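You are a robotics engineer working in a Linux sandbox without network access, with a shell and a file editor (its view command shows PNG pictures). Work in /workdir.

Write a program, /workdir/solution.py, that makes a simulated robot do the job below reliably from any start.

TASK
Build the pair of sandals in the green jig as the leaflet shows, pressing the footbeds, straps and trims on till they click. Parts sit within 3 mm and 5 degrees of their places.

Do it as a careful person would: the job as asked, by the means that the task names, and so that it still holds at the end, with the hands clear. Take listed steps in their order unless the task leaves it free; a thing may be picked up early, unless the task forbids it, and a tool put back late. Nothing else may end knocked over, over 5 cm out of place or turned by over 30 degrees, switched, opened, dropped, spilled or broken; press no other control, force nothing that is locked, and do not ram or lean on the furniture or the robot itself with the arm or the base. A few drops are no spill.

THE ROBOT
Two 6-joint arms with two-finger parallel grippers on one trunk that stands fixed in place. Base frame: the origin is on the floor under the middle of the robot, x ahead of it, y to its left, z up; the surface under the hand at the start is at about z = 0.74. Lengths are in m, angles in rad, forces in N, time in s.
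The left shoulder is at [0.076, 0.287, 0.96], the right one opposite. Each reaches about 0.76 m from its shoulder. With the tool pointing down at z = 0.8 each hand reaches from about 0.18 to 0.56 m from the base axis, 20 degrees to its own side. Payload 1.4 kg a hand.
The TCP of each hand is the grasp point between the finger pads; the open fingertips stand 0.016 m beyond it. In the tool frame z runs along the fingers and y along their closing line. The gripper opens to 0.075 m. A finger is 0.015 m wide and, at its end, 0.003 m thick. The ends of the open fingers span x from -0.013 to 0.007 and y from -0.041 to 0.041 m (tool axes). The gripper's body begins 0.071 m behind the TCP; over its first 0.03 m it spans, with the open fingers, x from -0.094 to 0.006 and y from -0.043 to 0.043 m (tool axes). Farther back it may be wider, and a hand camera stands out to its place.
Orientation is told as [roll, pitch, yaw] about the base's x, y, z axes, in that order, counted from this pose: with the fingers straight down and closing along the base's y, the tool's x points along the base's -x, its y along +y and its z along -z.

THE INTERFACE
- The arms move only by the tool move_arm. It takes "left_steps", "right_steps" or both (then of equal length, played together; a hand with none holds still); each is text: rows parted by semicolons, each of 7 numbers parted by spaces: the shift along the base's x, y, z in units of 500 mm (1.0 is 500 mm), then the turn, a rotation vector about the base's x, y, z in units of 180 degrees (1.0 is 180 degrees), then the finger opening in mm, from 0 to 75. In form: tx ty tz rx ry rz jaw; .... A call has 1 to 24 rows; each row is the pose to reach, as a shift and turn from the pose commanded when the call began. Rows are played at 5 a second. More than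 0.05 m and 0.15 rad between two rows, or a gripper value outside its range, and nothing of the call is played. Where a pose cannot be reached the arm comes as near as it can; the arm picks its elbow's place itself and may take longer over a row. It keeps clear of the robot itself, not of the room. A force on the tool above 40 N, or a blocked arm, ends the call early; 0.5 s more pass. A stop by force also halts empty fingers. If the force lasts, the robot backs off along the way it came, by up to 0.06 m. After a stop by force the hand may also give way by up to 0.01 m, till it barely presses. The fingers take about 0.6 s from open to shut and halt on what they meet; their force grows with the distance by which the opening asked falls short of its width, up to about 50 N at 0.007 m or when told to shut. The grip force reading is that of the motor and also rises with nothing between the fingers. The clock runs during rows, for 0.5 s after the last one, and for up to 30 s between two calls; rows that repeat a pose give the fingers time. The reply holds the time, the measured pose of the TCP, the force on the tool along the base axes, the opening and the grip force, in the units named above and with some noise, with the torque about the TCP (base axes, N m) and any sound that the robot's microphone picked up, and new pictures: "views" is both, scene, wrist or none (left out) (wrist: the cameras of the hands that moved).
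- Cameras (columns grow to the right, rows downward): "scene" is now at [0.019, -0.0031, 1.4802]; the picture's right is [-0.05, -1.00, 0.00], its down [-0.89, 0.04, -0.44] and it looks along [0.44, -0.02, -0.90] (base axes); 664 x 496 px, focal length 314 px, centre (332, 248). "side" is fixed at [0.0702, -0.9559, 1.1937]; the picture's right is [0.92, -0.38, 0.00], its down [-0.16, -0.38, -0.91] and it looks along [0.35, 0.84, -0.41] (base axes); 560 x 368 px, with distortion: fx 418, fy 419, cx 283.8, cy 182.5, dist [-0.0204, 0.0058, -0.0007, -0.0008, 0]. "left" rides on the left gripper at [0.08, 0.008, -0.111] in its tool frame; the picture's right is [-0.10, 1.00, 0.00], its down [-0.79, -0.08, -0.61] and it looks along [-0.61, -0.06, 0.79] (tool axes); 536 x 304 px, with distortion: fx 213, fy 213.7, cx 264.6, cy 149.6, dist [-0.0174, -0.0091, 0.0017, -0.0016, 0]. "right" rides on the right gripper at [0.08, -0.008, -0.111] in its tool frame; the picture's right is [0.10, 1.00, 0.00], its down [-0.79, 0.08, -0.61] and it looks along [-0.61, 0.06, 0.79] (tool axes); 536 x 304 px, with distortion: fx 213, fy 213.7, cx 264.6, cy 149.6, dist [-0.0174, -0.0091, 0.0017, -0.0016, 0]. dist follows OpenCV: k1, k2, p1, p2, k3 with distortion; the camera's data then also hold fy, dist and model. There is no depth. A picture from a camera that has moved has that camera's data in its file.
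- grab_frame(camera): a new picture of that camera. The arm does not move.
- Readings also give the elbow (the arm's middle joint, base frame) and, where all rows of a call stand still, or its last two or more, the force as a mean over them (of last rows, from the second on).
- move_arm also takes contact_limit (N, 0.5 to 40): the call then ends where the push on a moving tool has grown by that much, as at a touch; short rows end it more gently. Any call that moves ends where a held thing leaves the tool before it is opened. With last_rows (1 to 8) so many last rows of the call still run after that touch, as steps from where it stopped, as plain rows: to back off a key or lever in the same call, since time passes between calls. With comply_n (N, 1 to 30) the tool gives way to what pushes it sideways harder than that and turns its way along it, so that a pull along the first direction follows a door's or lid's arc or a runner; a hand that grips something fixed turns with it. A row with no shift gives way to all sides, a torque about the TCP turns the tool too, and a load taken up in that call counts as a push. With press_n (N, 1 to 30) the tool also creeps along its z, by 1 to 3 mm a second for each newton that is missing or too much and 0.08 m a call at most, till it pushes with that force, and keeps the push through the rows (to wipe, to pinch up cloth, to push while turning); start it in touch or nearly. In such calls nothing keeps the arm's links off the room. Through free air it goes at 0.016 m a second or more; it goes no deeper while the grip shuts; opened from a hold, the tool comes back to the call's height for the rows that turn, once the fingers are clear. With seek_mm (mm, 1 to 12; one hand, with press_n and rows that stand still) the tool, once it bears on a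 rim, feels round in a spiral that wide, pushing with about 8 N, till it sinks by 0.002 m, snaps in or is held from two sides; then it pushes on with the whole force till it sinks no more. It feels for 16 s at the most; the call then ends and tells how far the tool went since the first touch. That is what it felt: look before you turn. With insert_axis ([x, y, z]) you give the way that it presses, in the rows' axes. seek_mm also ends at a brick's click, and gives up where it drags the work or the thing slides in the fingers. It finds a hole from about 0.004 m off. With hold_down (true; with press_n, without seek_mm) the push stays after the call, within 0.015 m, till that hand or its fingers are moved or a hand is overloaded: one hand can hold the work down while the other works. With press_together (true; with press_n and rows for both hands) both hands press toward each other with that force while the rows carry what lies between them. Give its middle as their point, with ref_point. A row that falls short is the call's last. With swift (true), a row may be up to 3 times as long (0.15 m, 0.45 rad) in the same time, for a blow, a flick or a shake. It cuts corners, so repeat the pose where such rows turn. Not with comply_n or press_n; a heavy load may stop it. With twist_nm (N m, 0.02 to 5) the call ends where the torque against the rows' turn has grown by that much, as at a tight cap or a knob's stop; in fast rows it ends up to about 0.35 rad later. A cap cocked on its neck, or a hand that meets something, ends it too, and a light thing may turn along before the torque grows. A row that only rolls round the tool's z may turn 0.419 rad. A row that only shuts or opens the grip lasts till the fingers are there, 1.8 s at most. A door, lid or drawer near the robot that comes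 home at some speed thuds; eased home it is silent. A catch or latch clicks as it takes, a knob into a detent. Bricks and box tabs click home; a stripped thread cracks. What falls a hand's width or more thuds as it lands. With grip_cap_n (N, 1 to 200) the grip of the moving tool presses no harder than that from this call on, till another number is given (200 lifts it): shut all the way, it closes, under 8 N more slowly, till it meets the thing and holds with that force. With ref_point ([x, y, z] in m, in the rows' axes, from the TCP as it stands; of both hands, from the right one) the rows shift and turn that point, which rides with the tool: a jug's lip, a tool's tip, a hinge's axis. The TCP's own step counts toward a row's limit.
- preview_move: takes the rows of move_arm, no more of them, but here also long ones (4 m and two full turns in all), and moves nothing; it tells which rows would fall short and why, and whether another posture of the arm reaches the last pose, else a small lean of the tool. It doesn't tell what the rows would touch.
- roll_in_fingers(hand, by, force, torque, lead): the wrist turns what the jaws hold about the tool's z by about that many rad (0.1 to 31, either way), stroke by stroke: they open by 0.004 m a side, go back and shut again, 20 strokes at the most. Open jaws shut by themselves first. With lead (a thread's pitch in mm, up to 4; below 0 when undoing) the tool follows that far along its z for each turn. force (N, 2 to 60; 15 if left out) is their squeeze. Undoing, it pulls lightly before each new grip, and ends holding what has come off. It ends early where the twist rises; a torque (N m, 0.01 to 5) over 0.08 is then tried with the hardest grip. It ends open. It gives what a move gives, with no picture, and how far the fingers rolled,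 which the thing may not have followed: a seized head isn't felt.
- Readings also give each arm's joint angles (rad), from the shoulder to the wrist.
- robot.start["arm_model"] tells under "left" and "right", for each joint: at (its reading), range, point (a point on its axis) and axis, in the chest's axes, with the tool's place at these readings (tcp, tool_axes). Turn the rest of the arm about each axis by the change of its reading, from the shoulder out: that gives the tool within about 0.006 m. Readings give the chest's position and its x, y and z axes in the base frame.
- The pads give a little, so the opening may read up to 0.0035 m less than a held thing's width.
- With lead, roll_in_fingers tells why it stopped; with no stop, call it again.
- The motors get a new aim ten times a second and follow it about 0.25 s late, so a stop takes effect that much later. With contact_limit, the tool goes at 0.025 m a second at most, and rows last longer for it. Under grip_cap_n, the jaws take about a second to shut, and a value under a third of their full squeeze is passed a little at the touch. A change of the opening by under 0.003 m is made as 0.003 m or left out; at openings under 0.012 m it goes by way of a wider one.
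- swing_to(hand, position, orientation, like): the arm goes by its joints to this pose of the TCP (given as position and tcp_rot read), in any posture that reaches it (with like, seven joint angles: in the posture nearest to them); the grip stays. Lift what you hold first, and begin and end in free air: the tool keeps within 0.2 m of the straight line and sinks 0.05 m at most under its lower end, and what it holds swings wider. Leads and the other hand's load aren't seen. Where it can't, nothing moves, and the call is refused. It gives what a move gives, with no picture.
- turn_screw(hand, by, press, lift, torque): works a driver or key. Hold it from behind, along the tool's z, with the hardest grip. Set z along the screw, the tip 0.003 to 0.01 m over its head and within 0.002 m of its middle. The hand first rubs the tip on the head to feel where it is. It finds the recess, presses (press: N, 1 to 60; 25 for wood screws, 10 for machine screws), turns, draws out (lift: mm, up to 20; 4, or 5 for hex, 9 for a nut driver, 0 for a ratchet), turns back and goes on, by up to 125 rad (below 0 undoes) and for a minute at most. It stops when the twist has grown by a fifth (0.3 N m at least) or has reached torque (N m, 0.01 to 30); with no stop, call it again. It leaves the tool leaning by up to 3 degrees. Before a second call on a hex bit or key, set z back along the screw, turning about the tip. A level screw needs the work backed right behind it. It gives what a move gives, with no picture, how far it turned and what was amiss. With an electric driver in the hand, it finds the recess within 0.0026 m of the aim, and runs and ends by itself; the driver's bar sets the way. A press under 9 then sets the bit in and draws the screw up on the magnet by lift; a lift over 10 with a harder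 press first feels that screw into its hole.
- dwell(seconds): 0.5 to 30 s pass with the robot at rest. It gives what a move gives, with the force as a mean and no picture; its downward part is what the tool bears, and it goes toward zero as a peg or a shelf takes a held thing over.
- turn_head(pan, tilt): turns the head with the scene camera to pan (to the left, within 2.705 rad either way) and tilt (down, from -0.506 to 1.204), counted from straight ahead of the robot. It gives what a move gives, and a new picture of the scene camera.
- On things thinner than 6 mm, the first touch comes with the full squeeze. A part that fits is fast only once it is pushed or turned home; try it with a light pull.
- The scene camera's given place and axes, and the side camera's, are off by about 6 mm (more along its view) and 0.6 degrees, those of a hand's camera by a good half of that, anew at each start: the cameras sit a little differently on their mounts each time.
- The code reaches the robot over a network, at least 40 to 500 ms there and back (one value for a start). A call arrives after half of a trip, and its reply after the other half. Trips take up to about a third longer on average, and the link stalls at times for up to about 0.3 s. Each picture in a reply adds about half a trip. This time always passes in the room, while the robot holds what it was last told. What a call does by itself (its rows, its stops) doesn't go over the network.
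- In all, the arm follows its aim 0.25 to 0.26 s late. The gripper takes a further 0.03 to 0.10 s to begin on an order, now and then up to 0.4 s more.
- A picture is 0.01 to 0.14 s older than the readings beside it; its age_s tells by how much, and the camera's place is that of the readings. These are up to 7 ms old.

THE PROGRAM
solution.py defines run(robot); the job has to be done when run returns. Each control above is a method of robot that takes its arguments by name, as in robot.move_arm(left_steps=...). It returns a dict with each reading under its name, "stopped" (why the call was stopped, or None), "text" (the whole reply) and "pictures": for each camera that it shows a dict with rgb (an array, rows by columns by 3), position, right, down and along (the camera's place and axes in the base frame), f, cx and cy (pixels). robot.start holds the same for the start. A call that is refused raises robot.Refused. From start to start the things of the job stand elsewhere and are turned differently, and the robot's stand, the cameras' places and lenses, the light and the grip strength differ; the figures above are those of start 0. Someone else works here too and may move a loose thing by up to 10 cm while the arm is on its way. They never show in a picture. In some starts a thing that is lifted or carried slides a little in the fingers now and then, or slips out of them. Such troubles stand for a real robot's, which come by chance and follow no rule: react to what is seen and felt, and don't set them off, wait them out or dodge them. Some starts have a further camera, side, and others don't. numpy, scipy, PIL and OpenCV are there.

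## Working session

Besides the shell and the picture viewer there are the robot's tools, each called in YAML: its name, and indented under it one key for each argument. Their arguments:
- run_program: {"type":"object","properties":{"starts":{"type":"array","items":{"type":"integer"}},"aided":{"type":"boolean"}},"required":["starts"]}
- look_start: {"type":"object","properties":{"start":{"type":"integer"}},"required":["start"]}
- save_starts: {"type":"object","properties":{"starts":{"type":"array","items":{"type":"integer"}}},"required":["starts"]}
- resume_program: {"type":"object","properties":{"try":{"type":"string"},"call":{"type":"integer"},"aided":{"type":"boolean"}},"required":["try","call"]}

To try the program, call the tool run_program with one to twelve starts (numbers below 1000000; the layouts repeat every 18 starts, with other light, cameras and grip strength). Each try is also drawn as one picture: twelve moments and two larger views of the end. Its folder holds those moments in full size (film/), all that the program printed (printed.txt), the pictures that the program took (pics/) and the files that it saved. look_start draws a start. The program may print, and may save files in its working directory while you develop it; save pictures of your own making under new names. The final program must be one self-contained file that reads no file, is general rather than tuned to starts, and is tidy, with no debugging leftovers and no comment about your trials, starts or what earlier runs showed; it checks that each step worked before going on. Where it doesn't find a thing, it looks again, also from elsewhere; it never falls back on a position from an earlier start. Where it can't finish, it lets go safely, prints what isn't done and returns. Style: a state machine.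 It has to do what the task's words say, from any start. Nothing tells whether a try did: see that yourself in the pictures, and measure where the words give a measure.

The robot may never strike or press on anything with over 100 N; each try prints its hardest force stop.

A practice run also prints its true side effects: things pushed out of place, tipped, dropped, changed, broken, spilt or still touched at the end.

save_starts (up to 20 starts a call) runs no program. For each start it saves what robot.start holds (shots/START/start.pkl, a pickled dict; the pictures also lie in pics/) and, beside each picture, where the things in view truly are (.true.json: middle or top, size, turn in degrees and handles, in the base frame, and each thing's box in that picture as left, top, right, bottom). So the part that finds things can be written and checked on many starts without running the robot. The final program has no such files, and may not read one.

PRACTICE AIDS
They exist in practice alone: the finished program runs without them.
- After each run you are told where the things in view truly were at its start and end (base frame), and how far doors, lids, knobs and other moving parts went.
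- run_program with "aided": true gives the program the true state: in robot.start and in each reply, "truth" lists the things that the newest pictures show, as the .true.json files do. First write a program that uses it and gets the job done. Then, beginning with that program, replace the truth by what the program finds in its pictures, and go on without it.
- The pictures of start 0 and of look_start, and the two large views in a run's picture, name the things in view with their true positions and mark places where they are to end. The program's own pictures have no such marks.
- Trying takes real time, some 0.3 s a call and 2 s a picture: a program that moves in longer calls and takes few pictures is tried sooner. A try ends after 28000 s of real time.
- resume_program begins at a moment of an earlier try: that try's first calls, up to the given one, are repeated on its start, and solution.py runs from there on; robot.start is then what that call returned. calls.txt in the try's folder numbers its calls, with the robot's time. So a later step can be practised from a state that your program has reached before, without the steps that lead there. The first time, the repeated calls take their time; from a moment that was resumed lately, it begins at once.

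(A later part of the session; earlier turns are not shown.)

```bash
cd /workdir; head -90 runs/022_start3/trace.txt | cut -c1-170
```

```text
   1    0s     fit find_fingers 0.96 342 [-3.4 -4.9 -5.   6.6 -1.4 -1.2]
   3    4s     fit find_fingers 0.80 394 [ 1.9 -1.3  3.7  4.2  2.  -2. ]
   5   10s     fit find_jig 0.72 661 [ 0.   0.1 -0.  -0.   0.   0.3]
   5   10s survey missing instep flower buckle dome cpu 16
   8   34s     fit locate 0.94 945 [ 0.   0.  -0.   0.2  0.5 -0.1]
  10   40s     fit locate 0.81 982 [-0.  -0.   0.  -0.9  0.4 -0.3]
  12   45s     fit locate 0.90 1312 [-0.6 -1.6  2.3  1.9 -1.7  0.3]
  14   51s     fit locate 0.92 1696 [ 0.5  0.5  0.2 -0.5 -3.5  3.3]
  16   57s     fit locate 0.68 1587 [-0.7 -1.8 -0.1  1.  -4.6  0.6]
  18   61s     fit locate 0.96 1095 [-0.7  0.7 -0.2  1.7 -1.2  0.3]
  23   76s     fit locate 0.94 894 [ 0.1  0.   0.1 -1.3  0.8  0. ]
  25   81s     fit locate 0.86 1082 [-0.1 -0.   0.   0.9  0.6  0.6]
  27   86s     fit locate 0.95 1656 [ 0.6  0.3  0.5 -1.   3.5 -2.3]
  30   95s     fit locate 0.87 938 [-0.6  0.4 -0.2 -3.8 -3.5  5.2]
  33  102s     fit locate 0.88 1601 [ 0.1  0.  -0.6  2.6  0.  -0.5]
  35  106s     fit locate 0.92 1737 [-1.1 -0.5 -0.2 -0.1  3.6 -1. ]
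  37  111s     fit overview 0.80 649 [ 0.2 -0.  -0.4  1.2  0.2 -3.3]
  37  111s calibrate missing instep flower buckle dome cpu 20
  39  131s search missing instep flower buckle dome cpu 8
  41  143s search missing instep dome cpu 8
  43  156s search missing instep buckle dome cpu 7
  46  172s search missing instep buckle dome cpu 7
  48  183s search missing instep buckle dome cpu 7
  50  196s search missing instep buckle dome cpu 7
  53  212s search missing instep buckle dome cpu 7
  55  222s search missing instep buckle dome cpu 7
  58  235s search missing instep buckle dome cpu 7
  60  244s search missing instep buckle dome cpu 5
  62  254s search missing instep buckle dome cpu 7
  65  272s search missing cork instep buckle dome cpu 8
  65  272s search missing cork instep buckle dome cpu 0
  65  272s choose outsole side 1 arm 1 at [454.4 201.3 757.5] tilt 0 cpu 0
  67  283s approach  cpu 1
  69  285s     fit take 0.93 496 [-0.6 -0.7 -0.1 -3.5 -0.7 -2.2]
  70  287s     lower [-0.5  0.4  0.9  0.7  1.1 -1.7]
  72  293s take  cpu 0
  73  293s     fit find_in_hand 0.74 413 [ 2.   0.7  0.1 25.2  2.4 16.3]
  73  293s inspect fit w=35.5 cpu 0
  77  298s     fit locate 0.91 1326 [ 0.9  0.4  0.4 -3.1 -3.4  1.5]
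  77  298s     fit find_in_hand 0.70 379 [-0.3  0.3  0.3  4.5  6.9  2.2]
  77  298s     measure [ 1.  -1.2 17.6  2.1  3.6  1.5]
  81  302s     fit locate 0.90 1328 [-0.1 -0.7  0.3 -2.2 -1.3 -0.4]
  81  302s     fit find_in_hand 0.68 371 [ 0.  -0.1  0.2  1.6 -2.  -1.4]
  81  302s     measure [-1.2  2.   7.7  7.   2.2 -0.6]
  84  305s align  cpu 0
  85  307s insert snaps 0 cpu 0
  87  311s release  cpu 0
  88  311s     fit locate 0.85 1212 [ 0.3  0.2  0.1 -0.8 -0.2  0.6]
  88  311s     fit verify 0.91 452 [-0.1  0.   0.1 -0.1  0.5 -0.1]
  88  311s verify  cpu 0
  88  311s search missing cork instep buckle dome cpu 0
  88  311s choose outsole side -1 arm -1 at [ 465.9 -177.1  757.5] tilt 0 cpu 0
  91  322s approach  cpu 1
  94  326s     fit take 0.88 419 [ 0.2  0.4  0.   0.9 -1.7 -2.8]
  96  329s     lower [ 0.7 -0.7 -0.2  1.7 -4.7 -2.4]
  98  335s take  cpu 0
  99  335s     fit find_in_hand 0.79 296 [  2.3  -0.7  -1.5 -17.5  -7.3 -12.9]
  99  335s inspect fit w=36.3 cpu 0
 102  338s     fit locate 0.86 1204 [ 0.7  0.5  0.2 -1.2 -4.7 -0.4]
 102  338s     fit find_in_hand 0.70 268 [-0.2 -0.1  0.2 -4.2  8.  -0.2]
 102  338s     measure [-0.2 -0.9 16.  -3.7 14.9 -0.9]
 104  340s     fit locate 0.86 1190 [ 0.2  0.8  0.4  1.4 -4.5 -2.5]
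 104  340s     fit find_in_hand 0.67 268 [-0.1 -0.1  0.2 -1.8  1.9 -0.9]
 104  340s     measure [ 0.5 -1.5  8.5 -5.1  6.5  0.3]
 107  343s align  cpu 0
 108  347s insert snaps 0 cpu 0
 110  350s release  cpu 0
 111  350s     fit locate 0.86 971 [-0.   0.5 -0.3 -1.8 -2.   1.7]
 111  350s     fit verify 0.91 427 [-0.1 -0.   0.1  0.3  0.7  0. ]
 111  350s verify  cpu 0
 111  350s search missing cork instep buckle dome cpu 0
 111  350s choose cork side 1 arm -1 at [ 478.4 -298.7  750. ] tilt 20 cpu 0
 113  354s !! approach the cork is not where it was seen
 113  354s approach  cpu 1
 113  354s recover  cpu 0
 115  360s search missing cork instep buckle dome cpu 7
 118  374s search missing cork instep buckle dome cpu 6
 121  390s search missing cork instep buckle dome cpu 6
 124  403s search missing cork instep buckle dome cpu 5
 126  412s search missing cork instep buckle dome cpu 5
 129  425s search missing cork instep buckle dome cpu 5
 131  434s search missing cork instep buckle dome cpu 6
 133  445s search missing cork instep buckle dome cpu 6
 135  455s search missing instep buckle dome cpu 6
 137  464s search missing instep dome cpu 7
 141  483s search missing instep dome cpu 6
 143  492s search missing cork instep dome cpu 6
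 143  492s search missing cork instep dome cpu 0
 143  492s choose cork side -1 arm 1 at [523.8 345.4 750. ] tilt 20 cpu 1
 146  506s !! approach the cork is not where it was seen
```

```bash
cd /workdir && ls && wc -l src/*.py x/*.py
```

```text
ba1.pkl
ba2.pkl
build.py
core.py
ed.py
k1.py
k2.py
k3.py
k4.py
mk.sh
mont.py
pics
runs
shots
show.py
solution.py
src
start0
v
views.pkl
x
    92 src/a_geometry.py
    70 src/b_kinematics.py
   107 src/c_mesh.py
   146 src/d_parts.py
   270 src/e_vision.py
   161 src/f_finder.py
   278 src/g_arm.py
   160 src/h_space.py
   209 src/i_plan.py
   182 src/j_world.py
   414 src/k_states.py
    57 x/ba1.py
    31 x/ba2.py
    37 x/c1.py
    23 x/c2.py
    37 x/c3.py
    35 x/cv0.py
    13 x/d1.py
    11 x/d2.py
    15 x/d3.py
    20 x/d4.py
    37 x/dev.py
    11 x/e1.py
    43 x/e2.py
    42 x/e3.py
    53 x/e4.py
    54 x/e5.py
   132 x/e6.py
    14 x/e7.py
    11 x/e8.py
    20 x/h1.py
    14 x/h2.py
    21 x/j1.py
    11 x/k5.py
    14 x/k6.py
    20 x/k7.py
    41 x/kin1.py
    29 x/kin2.py
    32 x/kin3.py
    31 x/kin4.py
    17 x/lay.py
    69 x/lib0.py
    19 x/p1.py
    17 x/p2.py
    17 x/p3.py
    37 x/q1.py
    16 x/q2.py
    10 x/q3.py
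    16 x/q4.py
    15 x/q5.py
    25 x/s1.py
    18 x/s2.py
     7 x/s3.py
    18 x/s4.py
    15 x/s5.py
    17 x/s6.py
    36 x/s7.py
    43 x/s8.py
    69 x/sf.py
     4 x/t1.py
    13 x/t2.py
    16 x/t3.py
    16 x/t4.py
    70 x/tap.py
  3598 total
```

```bash
cd /workdir && cat src/a_geometry.py src/b_kinematics.py src/c_mesh.py src/d_parts.py
```

```text
import copy
import functools
import itertools
from dataclasses import dataclass
from typing import NamedTuple

import cv2
import numpy as np
from scipy import fft, ndimage
from scipy.spatial import cKDTree
from scipy.spatial.transform import Rotation

cv2.setNumThreads(1)

MM = 0.001
DEG = np.pi / 180
TABLE = 0.74
SIDES = (1, -1)
NAMES = {1: "left", -1: "right"}
SAME = np.eye(4)


class Trouble(Exception):
    """A step did not go as it should."""


# ---------------------------------------------------------------- rigid motions

def pose(rotation=np.eye(3), position=(0, 0, 0)):
    matrix = np.eye(4)
    matrix[:3, :3] = rotation
    matrix[:3, 3] = position
    return matrix


def shift(x=0.0, y=0.0, z=0.0):
    return pose(position=(x, y, z))


def turn(x=0.0, y=0.0, z=0.0):
    """The turn about a rotation vector, as a pose."""
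    return pose(cv2.Rodrigues(np.array([x, y, z], float))[0])


def invert(matrix):
    return pose(matrix[:3, :3].T, -matrix[:3, :3].T @ matrix[:3, 3])


def apply(matrix, points):
    return np.asarray(points) @ matrix[:3, :3].T + matrix[:3, 3]


def from_vector(vector):
    return shift(*vector[:3]) @ turn(*vector[3:])


def to_vector(matrix):
    return np.r_[matrix[:3, 3], Rotation.from_matrix(matrix[:3, :3]).as_rotvec()]


def offset(start, end):
    """Shift and rotation vector from one pose to another, in the base axes."""
    return np.r_[end[:3, 3] - start[:3, 3], to_vector(end @ invert(start))[3:]]


def displaced(start, vector):
    """The pose shifted, and turned about its own origin, in the base axes."""
    return pose(turn(*vector[3:])[:3, :3] @ start[:3, :3], start[:3, 3] + vector[:3])


def heading(matrix):
    return np.arctan2(matrix[1, 0], matrix[0, 0])


def norm(vectors):
    return np.linalg.norm(vectors, axis=-1)


def spread(shifts, turns):
    """Uncertainty of a pose along and about its own axes, in mm and degrees."""
    return np.diag(np.r_[np.broadcast_to(shifts, 3) * MM, np.broadcast_to(turns, 3) * DEG])


def upright_spread(placement, shifts, turns):
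    """The same, told along and about the base's axes."""
    return reframe(pose(placement[:3, :3].T)) @ spread(shifts, turns)


def reframe(matrix):
    """Maps small motions told in the frame `matrix` to the frame that `matrix` is told in."""
    rotation, position = matrix[:3, :3], matrix[:3, 3]
    return np.block([[rotation, np.cross(position, rotation.T).T], [np.zeros((3, 3)), rotation]])


# ---------------------------------------------------------------- the arm's geometry

LINKS = np.array([(0.06, 0.3, 0.96), (0.02, 0, 0), (0, 0, 0.264), (0.245, 0, 0.06), (0.074, 0, 0), (0, 0, 0)])
JOINT_AXES = np.eye(3)[[2, 1, 1, 1, 2, 0]]
FLANGE = pose([[0, 0, 1], [0, 1, 0], [-1, 0, 0]], (0.1663, 0, -0.044))
LOWEST = np.array([-2.58, -1.536, -1.536, -1.536, -1.35, -2.059])
HIGHEST = np.array([2.58, 2.059, 1.483, 1.536, 1.35, 2.059])
STRAIGHT_ELBOW = np.arctan2(0.06, 0.245) - np.pi / 2
MASSES = np.array([1.47, 0.98, 0.47, 0.4, 0.7])
STIFFNESS = np.array([80, 80, 80, 10, 10, 10])
DOWNWARD = turn(y=np.pi)


def chain(side, joints):
    """The tool's pose, the joints' places and their axes; `joints` may hold many postures."""
    joints = np.asarray(joints)
    frame = np.broadcast_to(np.eye(4), (*joints.shape[:-1], 4, 4))
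    places, axes = [], []
    for link, axis, angle in zip(LINKS * (1, side, 1), JOINT_AXES, np.moveaxis(joints, -1, 0)):
        cross = np.pad(np.cross(np.eye(3), axis), (0, 1))
        sine, cosine = np.sin(angle)[..., None, None], np.cos(angle)[..., None, None]
        frame = frame @ (shift(*link) + sine * cross + (1 - cosine) * (cross @ cross))
        places.append(frame[..., :3, 3])
        axes.append(frame[..., :3, :3] @ axis)
    return frame @ FLANGE, np.stack(places, -2), np.stack(axes, -2)


def solve(side, tool):
    """The joint angles for one or many poses of the tool; out of reach, the elbow is straight."""
    frame = tool @ invert(FLANGE)
    x, y, z = np.moveaxis(frame[..., :3, 3] - LINKS[0] * (1, side, 1), -1, 0)
    azimuth = np.arctan2(y, x)
    cosine, sine = np.cos(azimuth)[..., None], np.sin(azimuth)[..., None]
    outward = cosine * frame[..., 0, :3] + sine * frame[..., 1, :3]
    sideways = cosine * frame[..., 1, :3] - sine * frame[..., 0, :3]
    pitch = np.arctan2(-frame[..., 2, 0], outward[..., 0])
    reach = np.hypot(x, y) - LINKS[1, 0] - LINKS[4, 0] * np.cos(pitch)
    rise = z + LINKS[4, 0] * np.sin(pitch)
    upper, lower = norm(LINKS[2:4])
    bend = np.arccos(np.clip((reach ** 2 + rise ** 2 - upper ** 2 - lower ** 2) / (2 * upper * lower), -1, 1))
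    shoulder = np.arctan2(reach, rise) - np.arctan2(lower * np.sin(bend), upper + lower * np.cos(bend))
    elbow = bend + STRAIGHT_ELBOW
    return np.stack([azimuth, shoulder, elbow, pitch - shoulder - elbow, np.arcsin(np.clip(sideways[..., 0], -1, 1)),
                     np.arctan2(-sideways[..., 2], sideways[..., 1])], -1)


def leeway(joints):
    """How far a posture is from the joints' limits and from a straight elbow, in rad."""
    limits = np.minimum(joints - LOWEST, HIGHEST - joints).min(-1)
    return np.minimum(limits, (joints[..., 2] - STRAIGHT_ELBOW - 0.4) / 2)


def screws(side, joints):
    """Shift of the base origin and turn that each joint gives the hand, as columns."""
    _, places, axes = chain(side, joints)
    return np.c_[np.cross(places, axes), axes].T


def torques(side, joints, point, force):
    """What a force at a point does about each joint."""
    return np.r_[force, np.cross(point, force)] @ screws(side, joints)


def weight_torques(side, joints):
    tool, places, axes = chain(side, joints)
    centres = np.vstack([(places[1:5] + places[2:]) / 2, apply(tool, (-0.035, 0, -0.1))])
    moments = np.cross(centres[None] - places[:, None], (0, 0, -9.81)) * MASSES[:, None]
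    return np.triu(np.einsum("jkc,jc->jk", moments, axes), -1).sum(1)


# ---------------------------------------------------------------- surfaces

class Shape:
    """A triangle mesh with a colour for each face, made of lofts and flat marks."""

    def __init__(self, pieces, shiny=False):
        self.channel_weights = (0.1, 1, 1) if shiny else (1, 1, 1)
        points, faces, colours = [], [], []
        for vertices, triangles, material in pieces:
            faces.append(np.array(triangles) + sum(map(len, points)))
            points.append(vertices)
            colours += [COLOURS[material]] * len(triangles)
        self.points, self.faces = np.vstack(points), np.vstack(faces)
        self.colours = np.array(colours)
        corners = self.points[self.faces]
        normals = np.cross(corners[:, 1] - corners[:, 0], corners[:, 2] - corners[:, 0])
        self.normals = normals / np.maximum(norm(normals), 1e-15)[:, None]
        owners = {}
        for index, face in enumerate(self.faces.tolist()):
            for pair in zip(face, face[1:] + face[:1]):
                owners.setdefault(tuple(sorted(pair)), []).append(index)
        self.edges = np.array(list(owners))
        self.edge_faces = np.array([(found[0], found[-1]) for found in owners.values()])
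        first, second = self.edge_faces.T
        self.sharp = (first == second) | ((self.normals[first] * self.normals[second]).sum(1) < 0.6)

    def shades(self, placement):
        """Each face's colour, lit from above, as a share of the bench's colour."""
        rise = (self.normals @ placement[2, :3])[:, None]
        top, wall = self.colours[:, 0], self.colours[:, 1]
        return np.where(rise > 0, wall + (top - wall) * rise, wall * (1 + 0.3 * rise))


def fan(ring):
    """Triangles that fill a simple polygon in the xy plane, by clipping its ears."""
    def area(a, b, c):
        return (b[0] - a[0]) * (c[1] - a[1]) - (b[1] - a[1]) * (c[0] - a[0])

    left = list(range(len(ring)))
    sense = np.sign(sum(area(ring[0], a, b) for a, b in zip(ring[1:], ring[2:])))
    triangles = []
    while len(left) > 3:
        for k in range(len(left)):
            ear = [left[k - 1], left[k], left[(k + 1) % len(left)]]
            a, b, c = ring[ear]
            if sense * area(a, b, c) > 0 and not any(
                    min(sense * area(*side, ring[i]) for side in ((a, b), (b, c), (c, a))) > 0
                    for i in left if i not in ear):
                break
        triangles.append(ear)
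        left.remove(ear[1])
    return np.array(triangles + [left])


def loft(rings, material, capped=True):
    """A solid through rings of equally many points, given in mm."""
    rings = np.array(rings, float) * MM
    count, size = rings.shape[:2]
    cap = fan(rings[0]) if size > 4 else np.array([[0, 1, 2], [0, 2, 3]])
    triangles = [*cap[:, ::-1], *(cap + (count - 1) * size)] if capped else []
    for ring, k in itertools.product(range(count - 1), range(size)):
        a, b = ring * size + k, ring * size + (k + 1) % size
        triangles += [(a, b, b + size), (a, b + size, a + size)]
    points, triangles = rings.reshape(-1, 3), np.array(triangles)
    inside_out = np.linalg.det(points[triangles]).sum() < 0
    return points, triangles[:, ::-1] if inside_out else triangles, material


def level(outline, height):
    return np.c_[outline, np.full(len(outline), height)]


def prism(outline, bottom, top, material):
    return loft([level(outline, bottom), level(outline, top)], material)


def mark(outline, height, material):
    """A flat patch that faces up, just over a surface."""
    points = level(outline, height + 0.05) * MM
    triangles = fan(points)
    a, b, c = points[triangles[0]]
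    return points, triangles if np.cross(b - a, c - a)[2] > 0 else triangles[:, ::-1], material


def circle(radius, centre=(0, 0), corners=12):
    angles = np.arange(corners) * 2 * np.pi / corners
    return np.c_[np.cos(angles), np.sin(angles)] * radius + centre


def rectangle(x0, x1, y0, y1):
    return np.array([(x0, y0), (x1, y0), (x1, y1), (x0, y1)], float)


def turned_solid(profile, centre, material, corners=12):
    """A solid of revolution from (radius, height) pairs."""
    return loft([level(circle(r, centre, corners), z) for r, z in profile], material)


def border(line, width, closed=False):
    """The line moved to its right by `width`, with mitred corners."""
    ends = (line[-1], line[0]) if closed else (2 * line[0] - line[1], 2 * line[-1] - line[-2])
    steps = np.diff(np.vstack([ends[0], line, ends[1]]), axis=0)
    normals = steps[:, ::-1] * (1, -1) / norm(steps)[:, None]
    mitres = (normals[1:] + normals[:-1]) / (1 + (normals[1:] * normals[:-1]).sum(1))[:, None]
    return line + mitres * np.reshape(width, (-1, 1))


# ---------------------------------------------------------------- the parts, in mm
# A part's frame: x toward the toe, y to the left, z up from its underside, as it sits in the sandal.

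COLOURS = {
    "jig": ((0.55, 0.72, 0.90), (0.25, 0.30, 0.33)),
    "line": ((1.02, 1.20, 1.55), (1.02, 1.20, 1.55)),
    "brass": ((0.90, 0.85, 0.55), (0.62, 0.52, 0.27)),
    "steel": ((0.80, 0.92, 1.25), (0.45, 0.45, 0.50)),
    "outsole": ((0.34, 0.38, 0.47), (0.18, 0.17, 0.15)),
    "cork": ((0.94, 0.86, 0.75), (0.53, 0.44, 0.32)),
    "footbed": ((0.99, 0.96, 0.94), (0.60, 0.52, 0.43)),
    "hole": ((0.22, 0.17, 0.12), (0.22, 0.17, 0.12)),
    "toe": ((0.74, 0.35, 0.47), (0.53, 0.27, 0.25)),
    "instep": ((1.10, 1.17, 1.35), (0.67, 0.64, 0.59)),
    "ankle": ((0.38, 0.48, 0.80), (0.25, 0.28, 0.38)),
    "petal": ((0.98, 1.12, 1.42), (0.62, 0.62, 0.70)),
    "gripper": ((0.36, 0.40, 0.52), (0.27, 0.27, 0.31)),
}

SOLE = np.array([(117.5, 0.0), (112.8, 13.7), (100.8, 26.7), (79.6, 37.6), (51.7, 43.2), (23.6, 40.4), (-11.6, 33.0),
                 (-47.0, 30.3), (-79.8, 29.3), (-100.8, 23.8), (-112.7, 14.5), (-117.5, 0.0), (-112.5, -14.4),
                 (-100.9, -23.7), (-79.7, -28.2), (-46.8, -24.5), (-11.8, -23.7), (23.7, -35.5), (51.8, -42.0),
                 (80.1, -40.6), (100.7, -33.5), (112.7, -19.5)])

SOLE_HEIGHTS = {"outsole": 9, "cork": 20, "footbed": 10.5}
PEGS = ((49, 0), (-84.4, 0))
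PINS = ((123.4, 0), (85, 40.8), (85, -45.2), (-80.2, 35), (-80.2, -33.9), (-123.4, 0))
SANDAL_SPACING = 58.1
PLATE = 8


class Strap(NamedTuple):
    """Where along the sandal it stands, its width, and the middle line of one leg."""
    station: float
    band: float
    tab: float
    wide: float
    shoulder: float
    crown: float


STRAPS = {"toe": Strap(71.9, 24, 30.1, 30.8, 16.5, 35.6), "instep": Strap(26.1, 26, 26.8, 30.1, 24.8, 51.5),
          "ankle": Strap(-51.5, 22, 19.6, 29.7, 34, 69.6)}
TAB, WALL, POST = 7.6, 3, 4.8
TRIMS = {"flower": "toe", "buckle": "instep", "dome": "ankle"}
KINDS = (*SOLE_HEIGHTS, *STRAPS, *TRIMS)
SYMMETRY = dict(zip(KINDS, (1, 1, 1, 2, 2, 2, 6, 2, 24)))

# Cross sections of a finger: tool z, then inner and outer y beyond the opening, then x of its back and front.
FINGER = np.array([(15.8, 0.15, 2.85, -4.9, 5.7), (2.7, 0.1, 5.15, -16.8, 5.75), (-11.5, 1.05, 7.4, -30.2, 6.05),
                   (-47.2, 2.75, 22.2, -60.2, 6.2), (-62, 4.2, 22, -62, 6.2)])


def sole_shape(kind, side, squeeze=1.0):
    height = SOLE_HEIGHTS[kind]
    pieces = [prism(SOLE * (1, side * squeeze), 0, height, kind)]
    if kind == "outsole":
        pieces += [turned_solid([(3.8, height), (3.8, 33.5), (2.8, 35)], peg, kind, 8) for peg in PEGS]
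    elif kind == "cork":
        pieces += [mark(circle(4.5, peg), height, "hole") for peg in PEGS]
    else:
        for strap, leg in itertools.product(STRAPS.values(), SIDES):
            slot = rectangle(-0.6 - strap.band / 2, 0.6 + strap.band / 2, -2.1, 2.1)
            pieces.append(mark(slot + (strap.station, leg * strap.tab), height, "hole"))
    return Shape(pieces)


def strap_shape(kind):
    _, band, tab, wide, shoulder, crown = STRAPS[kind]
    angles = np.linspace(0, np.pi / 2, 6)
    arch = np.c_[7.6 + (wide - 7.6) * np.cos(angles), shoulder + (crown - shoulder) * np.sin(angles)]
    half = np.vstack([[(tab, 0), (tab, 2), (tab, TAB)], arch])
    line = np.vstack([half, half[::-1] * (-1, 1)])
    taper = np.r_[0.4, np.ones(len(line) - 2), 0.4]
    outer, inner = border(line, taper * WALL / 2), border(line, -taper * WALL / 2)
    rings = [[(-x, *a), (x, *a), (x, *b), (-x, *b)] for x, a, b in zip(band / 2 - 1 + taper, outer, inner)]
    top = crown + WALL / 2
    return Shape([loft(rings, kind), prism(circle(2.2, corners=8), top, top + POST, "brass")])


def ball(radius, half_height, centre, material):
    angles = np.radians([-70, -35, 0, 35, 70])
    profile = np.c_[radius * np.cos(angles), centre[2] + half_height * np.sin(angles)]
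    return turned_solid(profile, centre[:2], material, 10)


def trim_shape(kind):
    if kind == "flower":
        petals = [ball(4.85, 2, (y, x, 5.5), "petal") for x, y in circle(9.35, corners=6)]
        return Shape([*petals, prism(circle(7), 0, 5.5, "petal"), ball(4.2, 3, (0, 0, 7), "brass")])
    if kind == "buckle":
        corners = np.array([(1, 1), (-1, 1), (-1, -1), (1, -1)]) * (7, 9.5)
        path = np.vstack([circle(5.5, corner)[(3 * k + np.arange(4)) % 12] for k, corner in enumerate(corners)])
        rings = [level(border(path, 1.8 * np.sin(angle), True), 7 - 1.8 * np.cos(angle))
                 for angle in np.linspace(0, 2 * np.pi, 9)]
        return Shape([loft(rings, "brass", False), prism(circle(7.2), 0, 5.6, "brass"),
                      prism(rectangle(-12.5, 12.5, -2.7, 2.7), 5.6, 8.5, "brass")], shiny=True)
    angles = np.radians([0, 25, 50, 75])
    profile = [(7.5, 0), (7.5, 5.9), *np.c_[8 * np.cos(angles), 6 + 6 * np.sin(angles)]]
    return Shape([turned_solid(profile, (0, 0), "steel", 16)], shiny=True)


@functools.cache
def shape_of(kind, side):
    return sole_shape(kind, side) if kind in SOLE_HEIGHTS else strap_shape(kind) if kind in STRAPS else trim_shape(kind)


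def jig_shape():
    pieces = [prism(rectangle(-134.8, 134.8, -124.8, 124.8), -PLATE, 0, "jig")]
    for side in SIDES:
        outline = SOLE * 1.004 + (0, SANDAL_SPACING)
        pieces += [mark(border(outline, 0.75, True) * (1, side), 0, "line"),
                   mark(border(outline, -0.4, True) * (1, side), 0.05, "jig")]
        pieces += [prism(circle(3.65, (x, (y + SANDAL_SPACING) * side), 8), 0, 5, "brass") for x, y in PINS]
        pieces += [mark(circle(4, (123 * end, 113 * side), 8), 1, "line") for end in SIDES]
    return Shape(pieces)


JIG = jig_shape()
FINGERS = {leg: Shape([loft([level(rectangle(back, front, leg * inner, leg * outer), z)
                             for z, inner, outer, back, front in FINGER], "gripper")]) for leg in SIDES}


def fingers(tool, opening):
    return [(FINGERS[leg], tool @ shift(y=leg * opening / 2)) for leg in SIDES]


def seat(kind):
    """Where a part belongs, in the frame of its sandal's outsole."""
    if kind in TRIMS:
        return seat(TRIMS[kind]) @ shift(z=(STRAPS[TRIMS[kind]].crown + WALL / 2) * MM)
    if kind in STRAPS:
        return seat("footbed") @ shift(STRAPS[kind].station * MM, 0, (SOLE_HEIGHTS["footbed"] - TAB) * MM)
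    return shift(z=sum(SOLE_HEIGHTS[layer] for layer in KINDS[:KINDS.index(kind)]) * MM)


def symmetries(kind):
    return np.array([turn(z=angle) for angle in np.arange(SYMMETRY[kind]) * 2 * np.pi / SYMMETRY[kind]])


def misfit(kind, due, actual):
    """Shift and turn from one pose of a part to the nearest pose that looks like another."""
    return min((to_vector(invert(due) @ actual @ symmetry) for symmetry in symmetries(kind)),
               key=lambda vector: norm(vector[3:]))
```

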